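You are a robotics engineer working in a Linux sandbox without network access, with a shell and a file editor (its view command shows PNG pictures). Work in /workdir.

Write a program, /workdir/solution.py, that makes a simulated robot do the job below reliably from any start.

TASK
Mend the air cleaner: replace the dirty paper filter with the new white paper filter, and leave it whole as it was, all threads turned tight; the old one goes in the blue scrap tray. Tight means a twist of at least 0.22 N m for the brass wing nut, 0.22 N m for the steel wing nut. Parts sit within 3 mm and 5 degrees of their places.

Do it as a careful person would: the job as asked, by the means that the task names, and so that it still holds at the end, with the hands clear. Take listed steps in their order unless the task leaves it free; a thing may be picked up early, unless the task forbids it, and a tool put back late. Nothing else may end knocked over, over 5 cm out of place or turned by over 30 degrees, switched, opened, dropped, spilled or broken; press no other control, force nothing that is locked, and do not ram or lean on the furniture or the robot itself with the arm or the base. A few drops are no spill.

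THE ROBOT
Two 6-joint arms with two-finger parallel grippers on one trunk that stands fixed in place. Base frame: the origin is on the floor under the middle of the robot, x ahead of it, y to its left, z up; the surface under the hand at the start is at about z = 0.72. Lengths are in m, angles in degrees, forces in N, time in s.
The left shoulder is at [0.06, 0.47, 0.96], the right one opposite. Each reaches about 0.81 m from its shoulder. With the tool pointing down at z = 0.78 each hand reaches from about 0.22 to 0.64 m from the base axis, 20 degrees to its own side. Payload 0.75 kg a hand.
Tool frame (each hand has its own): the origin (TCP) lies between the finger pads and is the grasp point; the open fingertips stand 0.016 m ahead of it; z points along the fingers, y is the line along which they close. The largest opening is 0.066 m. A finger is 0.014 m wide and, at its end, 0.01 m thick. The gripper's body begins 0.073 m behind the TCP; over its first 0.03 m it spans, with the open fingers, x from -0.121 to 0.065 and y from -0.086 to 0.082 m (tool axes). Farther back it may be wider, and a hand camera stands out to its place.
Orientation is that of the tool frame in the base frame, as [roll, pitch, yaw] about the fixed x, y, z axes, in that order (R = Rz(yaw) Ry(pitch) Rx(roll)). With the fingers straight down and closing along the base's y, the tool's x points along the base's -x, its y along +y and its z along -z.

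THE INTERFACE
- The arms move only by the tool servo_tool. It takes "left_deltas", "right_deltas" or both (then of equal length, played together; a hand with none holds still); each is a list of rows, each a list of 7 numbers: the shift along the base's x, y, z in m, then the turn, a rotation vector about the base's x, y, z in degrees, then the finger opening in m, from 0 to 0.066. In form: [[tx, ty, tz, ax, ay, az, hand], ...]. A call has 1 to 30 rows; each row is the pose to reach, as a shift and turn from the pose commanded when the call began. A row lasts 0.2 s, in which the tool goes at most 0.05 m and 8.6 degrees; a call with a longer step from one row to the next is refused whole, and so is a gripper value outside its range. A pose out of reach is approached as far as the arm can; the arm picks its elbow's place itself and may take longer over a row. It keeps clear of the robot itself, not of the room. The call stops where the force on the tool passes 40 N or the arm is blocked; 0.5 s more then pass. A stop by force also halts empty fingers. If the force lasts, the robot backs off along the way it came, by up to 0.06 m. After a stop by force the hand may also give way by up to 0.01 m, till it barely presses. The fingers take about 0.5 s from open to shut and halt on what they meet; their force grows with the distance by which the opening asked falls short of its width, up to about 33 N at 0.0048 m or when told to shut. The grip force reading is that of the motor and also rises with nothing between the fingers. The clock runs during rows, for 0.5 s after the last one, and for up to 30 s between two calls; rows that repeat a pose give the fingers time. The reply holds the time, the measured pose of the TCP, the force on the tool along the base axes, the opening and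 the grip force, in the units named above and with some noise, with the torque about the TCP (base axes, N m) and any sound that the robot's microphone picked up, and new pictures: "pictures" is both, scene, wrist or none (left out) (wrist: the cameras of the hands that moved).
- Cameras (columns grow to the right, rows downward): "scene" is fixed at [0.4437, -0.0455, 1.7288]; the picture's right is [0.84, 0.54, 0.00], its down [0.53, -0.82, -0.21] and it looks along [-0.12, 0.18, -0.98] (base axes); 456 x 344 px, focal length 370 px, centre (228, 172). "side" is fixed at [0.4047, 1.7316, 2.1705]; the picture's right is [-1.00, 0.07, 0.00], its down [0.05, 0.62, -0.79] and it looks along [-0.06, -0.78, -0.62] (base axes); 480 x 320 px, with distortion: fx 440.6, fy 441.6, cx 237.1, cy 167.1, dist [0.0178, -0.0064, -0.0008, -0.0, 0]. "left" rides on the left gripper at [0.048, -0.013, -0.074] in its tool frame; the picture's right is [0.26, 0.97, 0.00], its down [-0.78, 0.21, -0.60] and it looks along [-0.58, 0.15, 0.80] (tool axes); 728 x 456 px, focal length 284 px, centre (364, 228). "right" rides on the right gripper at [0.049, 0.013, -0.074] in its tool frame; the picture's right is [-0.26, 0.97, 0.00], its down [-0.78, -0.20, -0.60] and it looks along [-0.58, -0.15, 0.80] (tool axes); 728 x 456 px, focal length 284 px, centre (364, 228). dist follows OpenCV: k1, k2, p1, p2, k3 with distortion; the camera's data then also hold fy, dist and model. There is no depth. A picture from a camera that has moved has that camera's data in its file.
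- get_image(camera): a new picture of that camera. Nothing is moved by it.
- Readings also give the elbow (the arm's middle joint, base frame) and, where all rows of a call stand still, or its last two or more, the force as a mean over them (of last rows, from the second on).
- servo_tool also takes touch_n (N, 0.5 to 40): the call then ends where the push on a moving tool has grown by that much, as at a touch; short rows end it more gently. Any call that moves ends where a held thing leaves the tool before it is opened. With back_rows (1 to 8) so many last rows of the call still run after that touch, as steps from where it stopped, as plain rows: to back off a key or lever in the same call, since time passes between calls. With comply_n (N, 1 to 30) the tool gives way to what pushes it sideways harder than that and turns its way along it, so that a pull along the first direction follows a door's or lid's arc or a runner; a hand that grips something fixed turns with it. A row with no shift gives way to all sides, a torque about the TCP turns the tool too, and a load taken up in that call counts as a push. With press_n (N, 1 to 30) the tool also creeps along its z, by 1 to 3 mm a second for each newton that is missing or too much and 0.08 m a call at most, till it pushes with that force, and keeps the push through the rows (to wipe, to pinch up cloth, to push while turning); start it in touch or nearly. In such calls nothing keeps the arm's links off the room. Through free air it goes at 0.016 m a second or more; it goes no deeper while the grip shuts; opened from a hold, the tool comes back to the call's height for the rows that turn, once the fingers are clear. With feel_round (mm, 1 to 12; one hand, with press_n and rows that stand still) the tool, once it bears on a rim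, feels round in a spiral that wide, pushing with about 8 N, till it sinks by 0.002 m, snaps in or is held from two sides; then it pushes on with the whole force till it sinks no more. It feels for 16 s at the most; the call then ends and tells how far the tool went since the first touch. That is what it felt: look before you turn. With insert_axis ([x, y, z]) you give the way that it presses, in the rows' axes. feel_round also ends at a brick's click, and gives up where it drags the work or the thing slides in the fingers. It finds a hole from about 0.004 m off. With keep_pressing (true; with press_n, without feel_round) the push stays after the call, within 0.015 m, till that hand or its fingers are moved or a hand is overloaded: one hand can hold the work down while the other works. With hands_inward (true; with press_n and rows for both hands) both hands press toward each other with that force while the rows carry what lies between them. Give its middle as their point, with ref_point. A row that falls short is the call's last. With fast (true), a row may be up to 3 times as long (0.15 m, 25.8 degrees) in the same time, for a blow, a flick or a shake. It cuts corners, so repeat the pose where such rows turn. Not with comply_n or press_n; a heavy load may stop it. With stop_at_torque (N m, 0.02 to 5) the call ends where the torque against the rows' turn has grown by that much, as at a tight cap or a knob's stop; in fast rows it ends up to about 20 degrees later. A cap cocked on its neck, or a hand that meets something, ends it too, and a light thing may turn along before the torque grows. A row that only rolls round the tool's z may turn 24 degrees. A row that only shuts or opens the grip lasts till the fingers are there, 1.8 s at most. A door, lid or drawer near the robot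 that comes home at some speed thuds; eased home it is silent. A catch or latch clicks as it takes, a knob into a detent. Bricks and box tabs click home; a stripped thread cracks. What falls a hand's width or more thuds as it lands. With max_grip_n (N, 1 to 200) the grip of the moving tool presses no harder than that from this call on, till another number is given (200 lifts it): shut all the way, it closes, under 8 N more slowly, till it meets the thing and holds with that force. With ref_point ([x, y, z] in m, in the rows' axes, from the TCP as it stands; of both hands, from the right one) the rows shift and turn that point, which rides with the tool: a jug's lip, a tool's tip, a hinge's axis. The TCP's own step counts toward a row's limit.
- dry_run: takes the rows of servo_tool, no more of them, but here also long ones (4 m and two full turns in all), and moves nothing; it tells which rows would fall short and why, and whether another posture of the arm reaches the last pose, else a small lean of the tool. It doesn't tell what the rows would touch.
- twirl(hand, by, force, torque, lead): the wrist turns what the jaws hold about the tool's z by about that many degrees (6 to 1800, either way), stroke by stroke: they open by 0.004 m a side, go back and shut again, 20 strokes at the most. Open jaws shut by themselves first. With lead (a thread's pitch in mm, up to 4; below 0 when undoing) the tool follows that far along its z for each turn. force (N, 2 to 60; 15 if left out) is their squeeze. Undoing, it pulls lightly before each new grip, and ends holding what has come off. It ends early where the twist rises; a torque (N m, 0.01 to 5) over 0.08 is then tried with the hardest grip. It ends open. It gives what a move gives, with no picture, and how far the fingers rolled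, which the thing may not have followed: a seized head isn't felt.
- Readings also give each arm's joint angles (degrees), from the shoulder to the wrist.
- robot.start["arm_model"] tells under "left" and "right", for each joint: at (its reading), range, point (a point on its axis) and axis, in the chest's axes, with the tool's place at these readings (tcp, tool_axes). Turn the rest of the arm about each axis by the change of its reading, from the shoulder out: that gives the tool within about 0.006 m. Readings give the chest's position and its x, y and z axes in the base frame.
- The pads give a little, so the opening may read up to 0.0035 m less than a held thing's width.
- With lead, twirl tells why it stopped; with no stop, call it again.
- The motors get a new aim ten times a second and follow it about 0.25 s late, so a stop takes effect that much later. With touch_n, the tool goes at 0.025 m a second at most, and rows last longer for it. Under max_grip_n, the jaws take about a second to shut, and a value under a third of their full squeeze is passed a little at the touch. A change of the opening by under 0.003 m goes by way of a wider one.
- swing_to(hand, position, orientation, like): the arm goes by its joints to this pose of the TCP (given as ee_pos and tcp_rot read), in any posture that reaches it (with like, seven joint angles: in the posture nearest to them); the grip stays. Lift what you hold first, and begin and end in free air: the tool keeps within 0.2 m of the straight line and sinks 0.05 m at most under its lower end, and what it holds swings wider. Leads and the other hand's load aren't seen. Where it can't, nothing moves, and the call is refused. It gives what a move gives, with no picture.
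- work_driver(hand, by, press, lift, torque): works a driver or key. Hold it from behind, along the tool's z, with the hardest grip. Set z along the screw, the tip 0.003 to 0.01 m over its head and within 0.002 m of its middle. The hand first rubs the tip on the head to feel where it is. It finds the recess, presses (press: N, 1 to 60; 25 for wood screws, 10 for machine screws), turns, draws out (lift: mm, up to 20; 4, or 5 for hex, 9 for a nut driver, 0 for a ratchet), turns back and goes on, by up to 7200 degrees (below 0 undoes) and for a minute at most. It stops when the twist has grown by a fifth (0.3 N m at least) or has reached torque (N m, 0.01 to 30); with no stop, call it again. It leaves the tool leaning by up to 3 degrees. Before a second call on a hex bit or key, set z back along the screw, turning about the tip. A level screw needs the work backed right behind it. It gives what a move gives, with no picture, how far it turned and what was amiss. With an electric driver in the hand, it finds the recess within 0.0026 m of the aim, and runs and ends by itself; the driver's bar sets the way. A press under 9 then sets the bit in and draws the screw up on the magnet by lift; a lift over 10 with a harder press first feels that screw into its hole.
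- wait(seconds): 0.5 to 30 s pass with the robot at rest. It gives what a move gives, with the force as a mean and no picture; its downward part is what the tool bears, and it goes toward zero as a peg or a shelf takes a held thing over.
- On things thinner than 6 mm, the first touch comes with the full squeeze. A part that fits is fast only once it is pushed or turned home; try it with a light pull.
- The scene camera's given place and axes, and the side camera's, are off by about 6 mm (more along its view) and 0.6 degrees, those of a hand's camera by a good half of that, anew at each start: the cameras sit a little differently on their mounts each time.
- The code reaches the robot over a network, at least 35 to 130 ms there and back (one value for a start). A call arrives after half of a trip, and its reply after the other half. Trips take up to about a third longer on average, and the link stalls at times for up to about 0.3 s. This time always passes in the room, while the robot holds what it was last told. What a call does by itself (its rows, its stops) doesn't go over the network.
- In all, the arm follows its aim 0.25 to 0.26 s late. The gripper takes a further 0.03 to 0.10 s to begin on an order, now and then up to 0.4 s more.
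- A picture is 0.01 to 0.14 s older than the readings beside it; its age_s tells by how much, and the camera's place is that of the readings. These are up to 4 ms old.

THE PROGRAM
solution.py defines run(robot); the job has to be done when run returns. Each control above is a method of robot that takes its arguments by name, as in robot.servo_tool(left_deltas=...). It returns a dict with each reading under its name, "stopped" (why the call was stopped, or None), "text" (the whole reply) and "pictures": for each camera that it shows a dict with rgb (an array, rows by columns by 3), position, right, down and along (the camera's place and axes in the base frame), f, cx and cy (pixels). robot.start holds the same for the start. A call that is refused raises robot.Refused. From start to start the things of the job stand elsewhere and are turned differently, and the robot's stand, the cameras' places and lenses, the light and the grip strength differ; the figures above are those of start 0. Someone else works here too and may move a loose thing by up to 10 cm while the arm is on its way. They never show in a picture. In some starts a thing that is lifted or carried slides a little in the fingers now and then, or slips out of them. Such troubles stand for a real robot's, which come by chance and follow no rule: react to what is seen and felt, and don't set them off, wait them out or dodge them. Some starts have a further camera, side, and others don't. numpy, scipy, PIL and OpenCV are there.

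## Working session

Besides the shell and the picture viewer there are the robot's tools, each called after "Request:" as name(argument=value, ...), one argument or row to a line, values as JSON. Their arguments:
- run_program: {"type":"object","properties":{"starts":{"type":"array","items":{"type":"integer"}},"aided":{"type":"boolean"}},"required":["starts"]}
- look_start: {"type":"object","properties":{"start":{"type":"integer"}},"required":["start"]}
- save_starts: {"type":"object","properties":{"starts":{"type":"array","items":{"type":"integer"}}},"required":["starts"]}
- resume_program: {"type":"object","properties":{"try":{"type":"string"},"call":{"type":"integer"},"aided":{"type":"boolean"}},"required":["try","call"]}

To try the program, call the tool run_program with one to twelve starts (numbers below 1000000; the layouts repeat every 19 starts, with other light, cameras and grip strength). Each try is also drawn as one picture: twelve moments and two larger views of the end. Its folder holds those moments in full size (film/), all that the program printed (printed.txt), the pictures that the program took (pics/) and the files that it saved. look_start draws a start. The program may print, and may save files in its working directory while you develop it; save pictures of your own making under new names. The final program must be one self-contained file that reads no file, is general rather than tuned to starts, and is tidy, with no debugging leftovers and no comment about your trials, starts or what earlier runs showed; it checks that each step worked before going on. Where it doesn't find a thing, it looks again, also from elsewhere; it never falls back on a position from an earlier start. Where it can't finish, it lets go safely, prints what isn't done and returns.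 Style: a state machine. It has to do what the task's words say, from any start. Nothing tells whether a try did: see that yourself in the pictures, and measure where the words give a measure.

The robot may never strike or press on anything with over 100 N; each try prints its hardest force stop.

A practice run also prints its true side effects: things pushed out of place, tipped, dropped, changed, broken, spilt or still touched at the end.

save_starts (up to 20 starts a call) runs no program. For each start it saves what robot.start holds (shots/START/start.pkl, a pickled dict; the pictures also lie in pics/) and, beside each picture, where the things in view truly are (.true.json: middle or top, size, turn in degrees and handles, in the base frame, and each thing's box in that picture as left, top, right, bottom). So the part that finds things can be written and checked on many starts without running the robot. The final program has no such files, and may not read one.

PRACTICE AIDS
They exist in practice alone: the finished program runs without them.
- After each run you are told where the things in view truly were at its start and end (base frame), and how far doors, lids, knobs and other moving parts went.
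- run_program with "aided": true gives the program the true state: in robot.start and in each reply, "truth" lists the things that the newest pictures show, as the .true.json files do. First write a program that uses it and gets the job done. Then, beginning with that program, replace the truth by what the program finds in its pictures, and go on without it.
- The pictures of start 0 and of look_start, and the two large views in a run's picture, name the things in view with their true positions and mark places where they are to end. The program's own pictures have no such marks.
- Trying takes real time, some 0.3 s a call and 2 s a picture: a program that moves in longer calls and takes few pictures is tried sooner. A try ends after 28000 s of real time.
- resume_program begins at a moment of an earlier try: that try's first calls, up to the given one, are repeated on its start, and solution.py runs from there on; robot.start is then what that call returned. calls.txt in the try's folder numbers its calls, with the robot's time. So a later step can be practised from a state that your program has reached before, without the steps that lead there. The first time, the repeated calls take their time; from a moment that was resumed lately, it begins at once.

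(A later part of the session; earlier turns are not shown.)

```bash
cd /workdir && sed -n 420,570p src/j_job.py; cat src/i_plan.py
```

```text
        """Lifts the held part off the stud."""
        hand, part = self.hand, self.part
        if self.plan.take.slanting:
            hand.move(hand.carrying(self.on_axis(self.height + 0.012), hand.pose.rot), step=0.002, learn=False)
        self.cleaner.inspect(hand, 0.006)
        caught = part is SLEEVE and self.height < SLEEVE_EXIT.height + 0.002 and not self.pass_gate(SLEEVE_EXIT)
        if caught or not self.slide_to(STUD_TOP + 0.012):
            raise Trouble(f"the {part.name} does not come off")
        return self.carry_on()

    def look_past(self, rot):
        """Looks at the cleaner past the held part, from where the fingers hide the least of it. For the cover this
        only shows whether the cleaner has been moved, as it was measured better beforehand."""
        hand, known, sag = self.hand, self.cleaner.pose, self.hand.sag
        aside = unit(rot[:, 1] * [1, 1, 0]) * 0.11
        aside *= np.sign(aside @ (hand.chain.shoulder - known.pos))
        tools = [hand.chain.eased(hand.carrying(self.on_axis(STUD_TOP + 0.025) + about_z(yaw) @ aside, rot))
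                 for yaw in span(60, 30)]
        hand.go(max(tools, key=lambda tool: hand.would_see(tool, self.cleaner.thing.shape, known)))
        self.inspect(hand)
        if self.part is COVER and np.linalg.norm(self.cleaner.pose.pos - known.pos) < 0.02:
            self.cleaner.pose, hand.sag = known, sag

    def put_on(self):
        """Takes the held part down the stud to its seat, or a nut to the start of its thread."""
        hand, part, plan = self.hand, self.part, self.plan
        rot = grasp_pose(np.zeros(3), plan.leave.heading, plan.lean).rot
        if part.is_round:
            self.look_past(rot)
        hand.go(hand.chain.eased(hand.carrying(self.on_axis(STUD_TOP + 0.025), rot), 0.595))
        if part.is_round:
            self.cleaner.inspect(hand, 0.008)
        else:
            self.inspect(hand)
        hand.move(hand.carrying(self.on_axis(STUD_TOP + 0.01), rot), step=0.01)
        rest = part.seat + part.travel
        for gate in part.gates:
            for height in (0.155, 0.125, gate.height + 0.008):
                if gate.height + 0.007 < height < min(self.height - 0.003, STUD_TOP):
                    if not self.slide_to(height):
                        raise Trouble(f"the {part.name} meets something on the cleaner")
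                    self.cleaner.inspect(hand, 0.008)
            if not self.pass_gate(gate) and self.height > rest + 0.006:
                raise Trouble(f"the {part.name} does not pass along the stud")
        if part is not SLEEVE and (self.height < rest + 0.012 or self.slide_to(rest + 0.01)):
            self.slide_to(rest - 0.007, 0.004)
        if self.height > rest + (0.0045 if part.pitch else 0.006):
            raise Trouble(f"the {part.name} does not go down to its seat")
        if part.pitch:
            hand.relax()
            return State.TIGHTEN
        if part is SLEEVE:
            hand.relax()
            hand.trim(hand.hold.pos, self.cleaner.pose.at(UP * self.height), 0.0007)
        self.let_go()
        return State.CHECK

    def check(self):
        """Sees that the part just fitted sits where it belongs. A round part's height shows best from the side."""
        hand, foot = next(hand for hand in self.hands if not hand.resting), self.cleaner.pose.pos
        if self.part.is_round:
            heading = hand.chain.azimuth(foot) + (0, 30, -30)[self.troubles[self.part] % 3]
            hand.go(hand.chain.eased(grasp_pose(foot + about_z(heading) @ [-0.09, 0, 0.22], heading, 0)))
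        if not (self.cleaner.bears(hand, self.part) and self.cleaner.seats(self.part)):
            raise Trouble(f"the {self.part.name} is not on its seat")
        self.finished.add(self.part)
        return State.CHOOSE

    # ------------------------------------------------------------ on the bench

    def set_down(self):
        """Puts the held part on its spot, the dirty filter in the tray."""
        hand, part, spot, axis = self.hand, self.part, self.plan.leave.spot, self.plan.leave.axis
        scrap = part is OLD_FILTER and np.linalg.norm(spot - self.bench.tray.pos) < 0.025
        rot = grasp_pose(np.zeros(3), self.plan.leave.heading, self.plan.lean, axis=axis).rot
        hand.go(hand.carrying(spot + UP * 0.055, rot, axis))
        view = hand.look()
        hand.see_hold(view)
        if scrap:
            tray = find_tray(view.behind(part.shape, hand.held), self.bench.tray, 0.03)
            if tray is None:
                raise Trouble("the tray is not where it was")
            spot = spot + (tray.pos - self.bench.tray.pos) * [1, 1, 0]
        hand.move(hand.carrying(spot + UP * 0.04, rot, axis))
        if not hand.slide(hand.carrying(spot + UP * 0.012, rot, axis), 0.01):
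            raise Trouble(f"something is in the way of the {part.name}")
        if hand.slide(hand.carrying(spot - UP * 0.02, rot, axis), 0.003):
            raise Trouble(f"nothing bears the {part.name}")
        self.bench.standing[part] = Pose(self.let_go().pos, tilt_onto(UP, axis))
        if abs(self.plan.lean) > STEEP:
            return State.SURVEY
        pose = self.see_on_bench()
        if scrap:
            if hand.look().behind(part.shape, pose).share(pose.at(circle(0.036, 0.002)[0]), NO_SHIFT, blue)[0] < 0.7:
                raise Trouble(f"the {part.name} is not in the tray")
            self.finished.add(part)
        return State.CHOOSE

    # ------------------------------------------------------------ trouble and the end

    def recover(self):
        """Gets the hand out of trouble. A part that it still holds is tried again or put down; else all is looked
        at anew."""
        hand = self.plan and self.hand
        if hand and hand.has_part:
            on_stud = np.linalg.norm((hand.held.pos - self.cleaner.pose.pos)[:2]) < 0.015 and self.height < STUD_TOP
            if self.failed is State.PUT_ON and (not on_stud or self.slide_to(STUD_TOP + 0.012)):
                return State.PUT_ON if self.troubles[self.part] % 2 else self.find_other_spot()
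            if not on_stud:
                return self.find_other_spot()
            if self.part.is_round:
                self.slide_to(self.part.seat - 0.007)
        if hand and not hand.resting:
            self.let_go()
        return State.SURVEY

    def find_other_spot(self):
        if self.plan.leave.spot is not None:
            self.bench.shun(self.plan.leave.spot)
        for kept_free in (self.kept_free(), NO_POINTS):
            spots = self.bench.spots(self.part, self.cleaner.pose, kept_free)
            if leave := self.planner.at_bench(self.hand, self.plan.lean, self.part, spots):
                self.plan.leave = leave
                return State.SET_DOWN
        raise Trouble(f"there is no room for the {self.part.name}")

    def leave(self):
        """Puts down whatever is still held, takes the hands away and tells what isn't done."""
        for hand in self.hands:
            with suppress(Exception):
                if hand.has_part and hand.slide(hand.pose.shifted(UP * (BENCH_Z - 0.02 - hand.held.pos[2])), 0.008):
                    continue
                hand.part = None
                hand.grip(WIDE)
                hand.rest()
        missing = [part.name for part in (OLD_FILTER, *FITTING_ORDER) if part not in self.finished]
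        print("not done: " + ", ".join(missing) if missing else "the air cleaner is mended")
        return State.END


def run(robot):
    job = Job(robot)
    while job.state is not State.END:
        job.step()


# ---------------------------------------------------------------- choosing a hand and its postures

STEEP = 46  # the greatest lean in which a part is taken to the cleaner or the tray


@dataclass
class Stop:
    """A place at which a hand takes or leaves a part: a spot on the bench, or the cleaner. The hand comes
    from above, or along its fingers if it is `slanting`."""
    heading: float
    spot: np.ndarray = None
    slanting: bool = False
    axis: np.ndarray = field(default_factory=UP.copy)


@dataclass
class Plan:
    """How one hand carries a part from one stop to another. The lean is that against the part's axis."""
    hand: Hand
    lean: float
    take: Stop
    leave: Stop


class Planner:
    """Finds hands, leans, headings and spots that are within reach and clear of everything."""

    def __init__(self, hands, cleaner, bench):
        self.hands, self.cleaner, self.bench = hands, cleaner, bench
        self.failures = Counter()  # by part, hand and lean

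    def at_cleaner(self, part):
        """The hands and leans in which a part can be held from its seat to above the stud, best first,
        each with its stop."""
        if part.pitch:
            postures, stretch = [(-lean, 0) for lean in (0, 2, 4, 6, 8, 10)], 0.595
        else:
            leans = (20, 46) if part is COVER else (20, 28, 35, 40)  # in between, the cover hides all of the cleaner
            postures = [(lean, 180 + twist) for lean in leans for twist in (-25, 25, -45, 45, -65, 65)]
            postures, stretch = postures + [(0, twist) for twist in (0, -30, 30, -60, 60, -90, 90)], STRETCH
        foot, stops = self.cleaner.pose.pos, {}
        places = [Pose(foot + UP * z) for z in (part.seat, STUD_TOP + (0.004 if part.pitch else 0.012))]
        if crooked := part in self.cleaner.parts and self.cleaner.parts[part].tilted:
            places.append(self.cleaner.place_of(part))
        for lean, twist in postures:
            for hand in sorted(self.hands, key=lambda hand: np.linalg.norm(foot - hand.chain.shoulder)):
                heading = hand.chain.azimuth(foot) + twist
                tools = [grasp_pose(place.at(UP * part.pad), heading, lean, axis=place.axis) for place in places]
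                if all(hand.chain.reaches(tool, stretch) and (part.pitch or self.bench.admits(hand, tool, part))
                       for tool in tools):
                    stops.setdefault((hand, lean), Stop(heading, slanting=crooked))
        return stops

    def suits(self, hand, tool, part, slanting, margin):
        """Whether a hand can come down to a pose on the bench, touching nothing and with its wrist well bent."""
        chain, way = hand.chain, -tool.axis if slanting else UP
        near = [tool.shifted(way * gap) for gap in (-0.01, 0.06)]
        posts = self.cleaner.posts if slanting else [(self.cleaner.pose.pos, BASE.radius, 0, STUD_TOP)]
        if not (all(chain.reaches(pose, 0.6 - margin) for pose in near) and
                all(self.bench.admits(hand, tool.shifted(way * gap), part, posts, margin) for gap in (0, 0.04))):
            return False
        angles = np.array([chain.inverse(pose) for pose in near + [hand.raised(near[1], z) for z in (0.92, 1.02)]])
        return angles[:, WRIST].min() > 15 and np.abs(angles[:, [FOREARM, ROLL]]).max() < 166

    def at_bench(self, hand, lean, part, spots, margin=0.012):
        """The first of some spots at which a hand can stand a part up."""
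        near = np.linalg.norm((spots - hand.chain.shoulder)[:, :2], axis=1) < 0.58 + abs(lean) / 300
        for spot in spots[near][:120]:
            for heading in self.headings(hand, lean, spot):
                if self.suits(hand, grasp_pose(spot + UP * part.pad, heading, lean), part, False, margin):
                    return Stop(heading, spot)
        return None

    @staticmethod
    def headings(hand, lean, spot):
        """Headings all round, the handiest first."""
        return hand.chain.azimuth(spot) + (155 if lean > 0 else 0) + np.array(sorted(np.arange(-180, 180, 15), key=abs))

    def at_loose(self, hand, lean, part, pose, margin, slanting):
        """The stop at which a hand can hold a part that is on the bench in some pose: with the fingers closing
        nearly level, and across a nut's wings."""
        axis, spot = pose.axis if pose.tilted else UP, np.array([*pose.pos[:2], max(pose.pos[2] + 0.003, BENCH_Z)])
        headings = self.headings(hand, lean, spot)
        if not part.is_round:
            ends = sorted((pose.yaw, pose.yaw + 180), key=lambda end: abs(wrap(end - headings[0])))
            headings = [end + twist for twist in sorted(span(48 if slanting else 16, 8), key=abs) for end in ends]
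        tools = {heading: grasp_pose(spot + axis * part.pad, heading, lean, axis=axis) for heading in headings}
        for heading in sorted(tools, key=lambda heading: round(abs(tools[heading].rot[2, 1]), 1)):
            if abs(tools[heading].rot[2, 1]) < 0.5 and self.suits(hand, tools[heading], part, slanting, margin):
                return Stop(heading, spot, slanting, axis)
        return None

    def takes(self, part):
        """The hands and leans in which a part can be taken from where it is, each with its stop. The best come first,
        unless they have failed twice."""
        stops = self.at_cleaner(part) if part in self.cleaner.parts else self.from_bench(part)
        return dict(sorted(stops.items(), key=lambda entry: self.failures[(part, *entry[0])] // 2))

    def from_bench(self, part):
        usual = [*self.at_cleaner(part), *((hand, lean) for lean in (20, 0, 30, -20, -35) for hand in self.hands)]
        leans = [35, 25, -45, 40, -52, 50, -60, 60, -70, 70, -77]
        if part is not COVER:
            leans += [85, 100, -100, 115, -115, 130, -130]
        steep = [(hand, lean) for lean in leans for hand in self.hands]
        pose, stops = self.bench.standing[part], {}
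        for slanting in (True,) if pose.tilted else (False, True):
            for margin in (0.02, 0.008):
                for posture in usual + steep * slanting:
                    if posture not in stops and (stop := self.at_loose(*posture, part, pose, margin, slanting)):
                        stops[posture] = stop
            if stops:
                break
        return stops

    def to_cleaner(self, part):
        leaves = self.at_cleaner(part)
        return next((Plan(*posture, take, leaves[posture]) for posture, take in self.takes(part).items()
                     if posture in leaves), None)

    def to_bench(self, part, spots, steepest=STEEP):
        takes = self.takes(part)
        return next((Plan(hand, lean, take, leave) for margin in (0.024, 0.012) for (hand, lean), take in takes.items()
                     if abs(lean) <= steepest and (leave := self.at_bench(hand, lean, part, spots, margin))), None)

    def to_takers(self, part, spots, takers):
        """A way to one of the spots at which one of some hands, each with its lean, can take a part on."""
        good = [any(self.at_bench(*posture, part, spot[None], 0.02) for posture in takers) for spot in spots[:100]]
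        return self.to_bench(part, spots[:100][good], 90)

    def turned_round(self, part, spots):
        """A way to lay a part that has fallen over on one of the spots with its top toward the robot, as it has
        to lie to be stood up."""
        pose, takes = self.bench.standing.get(part), self.takes(part)
        for spot, taker, twist in product(spots[:240:5] if pose and pose.tilted else (), self.hands, (0, -40, 40)):
            middle, swing = pose.at(part.middle), bearing(taker.chain.shoulder - spot) + twist - bearing(pose.axis)
            laid = pose.turned(about_z(swing), middle).shifted((spot - middle) * [1, 1, 0])
            if any(self.at_loose(taker, lean, part, laid, 0.024, True) for lean in (40, 50)):
                for posture, take in takes.items():
                    if leave := self.at_loose(*posture, part, laid, 0.012, True):
                        return Plan(*posture, take, leave)
        return None
```

```bash
cd /workdir && cat src/g_eye.py src/h_world.py
```

```text
PAD = np.array([0, 0, 0.008])  # where the finger pads bear, in the tool's frame


def grasp_pose(point, heading, lean, spin=0.0, axis=UP):
    """The tool with its pads at a point of a part whose axis is given. For an upright part the camera looks toward
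    the heading, and a positive lean brings the camera over the point."""
    rot = tilt_onto(UP, axis) @ about_z(heading) @ about_y(lean) @ about_z(spin) @ FINGERS_DOWN
    return Pose(point - rot @ PAD, rot)


@cache
def hand_outline(opening, snug=False):
    """Points on the outside of a hand, in the tool's frame. Its body is a cross; unless the outline is to be snug,
    the corners are filled in."""
    fingers = [(x * side, (opening / 2 + out) * flank, z)
               for x, out, z in ((0.007, 0, 0.016), (0.007, 0.01, 0.016), (0.011, 0, -0.002), (0.015, 0.02, -0.02),
                                 (0.025, 0.004, -0.03), (0.025, 0.037, -0.032), (0.025, 0.06, -0.05))
               for side in (-1, 1) for flank in (-1, 1)]
    body = grid([-0.121, *np.linspace(-0.1, 0.04, 8), 0.065], np.linspace(-0.086, 0.086, 9), [-0.068])
    if snug:
        body = body[np.abs(body[:, :2]).min(1) < 0.045]
    return np.vstack([fingers, body, *(circle(0.055, z, 12)[0] for z in (-0.11, -0.16, -0.21))])


class Hand(Arm):
    """An arm with its camera, whose place on the hand is measured from where the fingers show,
    and with the part that it holds."""

    def __init__(self, link, side):
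        super().__init__(link, side)
        self.outward = 1 if side == "left" else -1
        self.mount = self.pose.inverse() @ View(link.robot.start["pictures"][side]).camera
        self.calibrated = self.levelled = self.resting = False
        self.part = self.hold = None

    def look(self):
        view = View(self.link.call("get_image", camera=self.side)["pictures"][self.side])
        view.camera = self.pose @ self.mount
        if not self.calibrated and self.part is None:
            fingers = find_fingers(view, self.pose, self.read("width"))
            if fingers is not None:
                self.mount, self.calibrated = fingers.inverse() @ view.camera, True
                view.camera = self.pose @ self.mount
        view.blind = finger_mask(view, self.pose, self.read("width"))
        return view

    def would_see(self, tool, shape, pose):
        """How many points of a shape's edges would show past the fingers and the held part, with the tool at a pose."""
        view = View(self.link.robot.start["pictures"][self.side]).behind(self.part.shape, tool @ self.hold)
        view.camera = tool @ self.mount
        view.blind = finger_mask(view, tool, self.read("width"))
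        return view.clear(view.project(trace(view, shape, pose)[0]), 15).sum()

    @property
    def held(self):
        return self.pose @ self.hold

    def grips(self, part):
        return -0.004 < self.read("width") - part.width < 0.005

    @property
    def has_part(self):
        """Whether the fingers still hold their part; a nut that has slid down is held by its wings."""
        part = self.part
        return part is not None and (self.grips(part) or not part.is_round and 0.0018 < self.read("width") < 0.0042)

    def carrying(self, point, rot, axis=UP):
        """The tool's pose, turned nearly as given, in which the held part's axis goes out from a point."""
        rot = tilt_onto(rot @ self.hold.axis, axis) @ rot
        return Pose(point - rot @ self.hold.pos, rot)

    def play(self, commands, hold=1):
        super().play(commands, hold)
        if self.part and self.opening == 0 and not self.has_part:
            raise Trouble(f"the {self.part.name} has slipped out of the fingers")

    def hold_fits(self, view):
        """Fits of the held part: first as it was held, then as it may have slid and swung between the pads.
        A swing has to fit clearly better to count."""
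        part, pivot = self.part, UP * self.part.pad
        for across, swing in [(0.004, 0)] + [(0.012, swing) for swing in (0, -5, 5, -11, 11, -19, 19)]:
            guess = self.held.turned(turn(self.pose.rot[:, 1] * np.radians(swing)), self.pose.at(PAD))
            if not part.is_round:
                near = sight_shifts(view, guess.at(pivot), across / 2, across / 2, 0.002)
                guess = best_yaw(view, part.shape, guess, near)
            for pose, support in locate(view, part.shape, guess, pivot, across, 3 if part.is_round else 1.5):
                yield pose, support - 0.1 * bool(swing)

    def see_hold(self, view):
        """Measures how the part lies in the fingers."""
        pose, support = best_of(self.hold_fits(view), 0.84)
        if not self.has_part or support < 0.45:
            raise Trouble(f"the {self.part.name} is not in the fingers as it should be")
        self.hold = self.pose.inverse() @ pose

    def raised(self, pose, height):
        return self.chain.eased(pose.shifted(UP * max(height - pose.pos[2], 0)))

    def go(self, goal):
        """Goes to a pose by way of a height at which the hand and its load clear everything. Between two postures
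        that differ much it hangs the hand straight down, which keeps the wrist from flipping."""
        droop = max(-(hand_outline(WIDE) @ pose.rot[2]).min() for pose in (self.pose, goal))
        height = BENCH_Z + STUD_TOP + 0.025 + max(np.linalg.norm(self.hold.pos) if self.part else 0.03, droop)
        self.resting = False
        if self.adrift:
            self.move(self.raised(self.pose, height), learn=False)
            self.swing(self.chain.forward(self.command))
        swing = angle_between(self.pose.axis, goal.axis)
        if np.linalg.norm((goal.pos - self.pose.pos)[:2]) < 0.025 and swing < 45:
            return self.move(goal)
        way = [self.pose] if self.pose.pos[2] < height - 0.005 else []
        if swing > 60:
            way.append(grasp_pose((self.pose.pos + goal.pos) / 2, self.chain.azimuth(goal.pos), 0))
        if goal.pos[2] < height - 0.005:
            way.append(goal)
        return self.move(*(self.raised(pose, height) for pose in way), goal)

    def rest(self):
        if not self.resting:
            if self.pose.pos[2] < 1.0:
                self.move(self.raised(self.pose, 1.02))
            self.swing(Pose([0.28, 0.55 * self.outward, 1.05], FINGERS_DOWN))
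            self.resting = True


# ---------------------------------------------------------------- the cleaner and the bench

TAKING_ORDER = (STEEL_NUT, COVER, SLEEVE, BRASS_NUT, OLD_FILTER)
FITTING_ORDER = (NEW_FILTER, BRASS_NUT, SLEEVE, COVER, STEEL_NUT)


class Cleaner:
    """Where the cleaner stands, and the poses of the parts on it in its own frame."""

    def __init__(self):
        self.pose = None
        self.parts = {part: Pose(UP * part.seat) for part in reversed(TAKING_ORDER)}

    @property
    def showing(self):
        return [part for part in self.parts if COVER not in self.parts or part in (COVER, STEEL_NUT)]

    def shape(self, parts):
        return sum((part.shape.placed(self.parts[part]) for part in parts), Shape())

    @property
    def thing(self):
        """The cleaner as it looks now."""
        top = next((part for part in (COVER, OLD_FILTER, NEW_FILTER) if part in self.parts), None)
        if top is None:
            return BASE
        paints = [(radius, z + top.seat, *rest) for radius, z, *rest in top.paints] + BASE.paints[1:]
        return Thing(BASE.name, BASE.shape + self.shape(self.showing), BASE.radius, top.seat + top.height,
                     top.rings, paints, is_round=False)

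    @property
    def posts(self):
        """The room that the cleaner takes, as upright cylinders: (middle, radius, low, high)."""
        sizes = [(NECK, 0, 0.062), (BASE.radius, 0.062, 0.07), (0.012, 0.07, STUD_TOP)]
        sizes += [(part.radius, pose.pos[2], pose.pos[2] + part.height) for part, pose in self.parts.items()]
        return [(self.pose.pos, *size) for size in sizes]

    def place_of(self, part):
        return self.pose @ self.parts[part]

    def seats(self, part):
        pos = self.parts[part].pos
        return np.linalg.norm(pos[:2]) < 0.0026 and abs(pos[2] - part.seat) < 0.0017 and not self.parts[part].tilted

    def find(self, view, across, tilt, least):
        """The cleaner's pose in a hand camera's picture, or None if it has less than the least support."""
        thing = self.thing
        firm, top = set(thing.shape.names) - {"wings", "foam"}, UP * thing.height
        for rings in (None, thing.rings) if tilt < 3 else (thing.rings,):
            pose, support = best_of(locate(view, thing.shape, self.pose, top, across, max(tilt, 3 * bool(rings)),
                                           firm, rings), 0.8)
            if support > least:
                view = view.behind(self.shape(self.showing), pose)
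                kept, turned = (fit(view, BASE.shape, start, top, 0.0006, (0.3, 0.3, 1), (2, 2))
                                for start in (pose, best_yaw(view, BASE.shape, pose, NO_SHIFT, ["plate"], 3)))
                return turned[0] if turned[1] > kept[1] + 0.1 else kept[0]
        return None

    def inspect(self, hand, across=0.015):
        """Measures the cleaner, its parts and the held part in a new picture. Returns the picture if it shows
        the cleaner."""
        view = hand.look()
        if hand.part:
            hand.see_hold(view.behind(self.thing.shape, self.pose))
            view = view.behind(hand.part.shape, hand.held)
        pose = self.find(view, *((across, 1.5) if hand.levelled else (0.055, 7)), 0.8 if hand.part is COVER else 0.6)
        if pose is None:
            return None
        for part in self.showing:
            if self.parts[part].tilted:
                self.see_crooked(view, pose, part, self.parts[part], (0, 5), span(0.005, 0.0015), span(0.004, 0.004))
            else:
                self.see_part(view, pose, part, self.parts[part].pos[2] + span(0.003, 0.001))
        seen = hand.pose.inverse() @ pose
        hand.level(pose.axis)
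        self.pose, hand.levelled, view.camera = hand.pose @ seen, True, hand.pose @ hand.mount
        return view

    def without(self, part):
        """The shape of all that shows of the cleaner but one part."""
        return BASE.shape + self.shape([other for other in self.showing if other is not part])

    def see_part(self, view, base, part, heights, least=0.58, tilt=0.3):
        """Measures a part that is nearly upright on the stud, near one of some heights. Returns whether it is there."""
        view = view.behind(self.without(part), base)
        guess, pivot, slack = base @ Pose(UP * np.mean(heights)), UP * part.pad, 0.003 if part.is_round else 0.0005
        shifts = grid(span(slack, 0.0006), span(slack, 0.0006), heights - np.mean(heights)) @ base.rot.T
        if part.is_round:
            starts = likely_poses(view, part.shape, guess, shifts, 0.0012, count=5)
        else:
            starts = [best_yaw(view, part.shape, guess, shifts, step=6)]
        pose, support = best_of(fit(view, part.shape, start, pivot, (0.001, 0.001, 0.002), (tilt, tilt, 5),
                                    (4, 3, 2, 2) if tilt > 1 else (3, 2, 2)) for start in starts)
        seen = support > least and part.painted(view, pose, NO_SHIFT, 1)[0][0]
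        if seen:
            self.parts[part] = base.inverse() @ pose
        return seen

    def see_crooked(self, view, base, part, guess, tilts, across, rises):
        """Measures a round part that may hang askew on the stud. Returns whether it is there."""
        view, guesses = view.behind(self.without(part), base), tippings(base @ guess, part.middle, tilts)
        pose = found(tilted_fits(view, part, guesses, grid(across, across, rises)), 0.7, 0.88)
        seen = pose is not None and pose.tilted
        if seen:
            self.parts[part] = base.inverse() @ pose
        return seen

    def bears(self, hand, part):
        """Looks whether a part is on the stud, and how it sits against the rest of the cleaner. The cover may be
        cocked on the flange's rim."""
        self.parts[part] = Pose(UP * part.seat)
        view, heights = self.inspect(hand) or hand.look(), np.arange(part.seat, STUD_TOP, 0.0012)
        past, rest = view.behind(part.shape, self.place_of(part)), self.without(part)
        base, support = fit(past, rest, self.pose, UP * 0.1, 0.003, (1.5, 1.5, 2), (3, 2, 2))
        base = found(locate(past, rest, self.pose, UP * 0.06, 0.005, 3), support + 0.03, 0.95) or base
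        if not (part.is_round and (self.see_part(view, base, part, heights, 0.8, 2.5 if part is COVER else 0.3) or
                                   self.see_crooked(view, base, part, Pose(), (0, 10, 20, 30),
                                                    span(0.022, 0.002), heights[::6])) or
                self.see_part(view, base, part, heights)):
            del self.parts[part]
        return part in self.parts


class Bench:
    """A map of the bench: where it is bare, how high the rest may be, and which parts stand on it."""

    CELL = 0.005
    XS, YS = np.arange(0.1, 0.85, CELL), np.arange(-0.8, 0.8, CELL)

    def __init__(self):
        self.cells = grid(self.XS, self.YS, [BENCH_Z]).reshape(len(self.XS), len(self.YS), 3)
        self.bare = self.blue = self.heights = self.room = self.tray = None
        self.bulky = True
        self.standing = {}

    def draw(self, views, cleaner):
        """Makes the map from pictures."""
        bare, glare, other, self.blue = np.zeros((4, *self.cells.shape[:2]), bool)
        beside = np.abs(self.distance_to(cleaner.pos) - 0.14) < 0.03
        for view in views:
            pixels = view.project(self.cells)
            r, g, b = np.moveaxis(view.sample(pixels), -1, 0)
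            seen = view.clear(pixels) & (unit(view.camera.pos - self.cells)[..., 2] > 0.55)
            wood = seen & wooden(r, g, b)
            if (known := wood & (beside | bare)).any():
                wood &= g > 0.75 * np.percentile(g[known], 60)
                bare |= wood & ~glaring(r, g, b)
                glare |= wood
                other |= seen & ~wood
            self.blue |= seen & blue(r, g, b)
        patches = cv2.connectedComponents(cv2.medianBlur((bare | glare & ~other).astype(np.uint8), 3))[1]
        self.bare = patches == np.argmax(np.bincount(patches.ravel(), minlength=2)[1:]) + 1
        self.reckon_heights(cleaner)
        self.room = cv2.distanceTransform(np.pad(self.bare, 1).astype(np.uint8), cv2.DIST_L2, 5)[1:-1, 1:-1] * self.CELL

    def reckon_heights(self, cleaner):
        taken = (np.cumsum(self.bare, axis=0) > 0) & ~self.bare & (self.distance_to(cleaner.pos) > 0.11)
        for part, pose in self.standing.items():
            taken &= self.distance_to(pose.at(part.middle)) > part.radius + 0.03
        clutter = self.bulky & taken & ~self.blue & (self.distance_to(cleaner.pos) > 0.16)
        self.bulky = cv2.morphologyEx(clutter.astype(np.uint8), cv2.MORPH_OPEN, np.ones((17, 17), np.uint8)) > 0
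        plate = np.all(np.abs(cleaner.inverse().at(self.cells)[..., :2]) < [0.075, 0.055], axis=2)
        heights = np.select([self.bulky, self.blue, taken, plate], [0.25, 0.038, 0.055, PLATE_TOP - 0.005], -0.005)
        self.heights = cv2.dilate(heights.astype(np.float32), cv2.getStructuringElement(cv2.MORPH_ELLIPSE, (5, 5)))

    def changes(self, before, after, cleaner):
        """The places, away from the cleaner and the known parts, at which two pictures of a fixed camera differ,
        the nearest to the cleaner first."""
        pixels = after.project(self.cells)
        change = np.log((after.sample(pixels) + 20) / (after.sample(pixels, before.soft) + 20))
        differs = (np.abs(change - np.median(change, axis=(0, 1))).max(2) > 0.15) & after.clear(pixels)
        differs &= self.distance_to(cleaner) > 0.075
        for part, pose in self.standing.items():
            differs &= self.distance_to(pose.at(part.middle)) > part.radius + 0.3 * part.height + 0.01
        count, patches = cv2.connectedComponents(differs.astype(np.uint8))
        places = [self.cells[patches == patch].mean(0) for patch in range(1, count) if (patches == patch).sum() > 3]
        return sorted(places, key=lambda place: np.linalg.norm(place - cleaner))

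    def shun(self, spot):
        self.room = np.minimum(self.room, self.distance_to(spot) - 0.02)

    def distance_to(self, point):
        return np.linalg.norm(self.cells[..., :2] - point[:2], axis=-1)

    def admits(self, hand, tool, part, posts=(), margin=0.02):
        """Whether a hand, open for a part, is clear of the robot's deck, the things on the bench, the dirty filter's
        place in the tray and some further posts (middle, radius, low, high), even if it is tilted by a few degrees
        more than it reads."""
        points = tool.at(hand_outline(part.opening, margin < 0.02))
        wrist = hand.chain.wrist(tool) + hand.chain.shoulder
        if np.any((points[:, 0] < 0.165) & (points[:, 2] < 0.915)) or (wrist[0] < 0.275 and wrist[2] < 0.98):
            return False
        heights = points[:, 2] - BENCH_Z - 0.06 * np.linalg.norm((points - tool.pos)[:, :2], axis=1)
        rows, cols = np.round((points[:, :2] - [self.XS[0], self.YS[0]]) / self.CELL).astype(int).T
        if np.any(heights < self.heights[rows.clip(0, len(self.XS) - 1), cols.clip(0, len(self.YS) - 1)]):
            return False
        others = [(pose.at(other.middle), other.radius + 0.025 * pose.tilted, 0, other.height)
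                  for other, pose in ({OLD_FILTER: self.tray} | self.standing).items() if other is not part]
        return not any(np.any((np.linalg.norm(points[:, :2] - middle[:2], axis=1) < radius + margin) &
                              (heights > low - 0.015) & (heights < high + 0.008))
                       for middle, radius, low, high in [*others, *posts])

    def spots(self, part, cleaner, kept_free):
        """Bare places for a part, best first: near the cleaner, with room round them, and out of the way of
        the points that are kept free."""
        room = self.room.copy()
        for other, pose in self.standing.items():
            if other is not part:
                room = np.minimum(room, self.distance_to(pose.at(other.middle)) - other.radius - 0.02)
        for point in kept_free[kept_free[:, 2] < BENCH_Z + part.height + 0.018]:
            room = np.minimum(room, self.distance_to(point))
        spare = (room - part.radius)[::3, ::3]
        cost = self.distance_to(cleaner.pos)[::3, ::3] - 4 * np.minimum(spare, 0.05)
        good = spare > 0.014
        return self.cells[::3, ::3][good][np.argsort(cost[good])]
```

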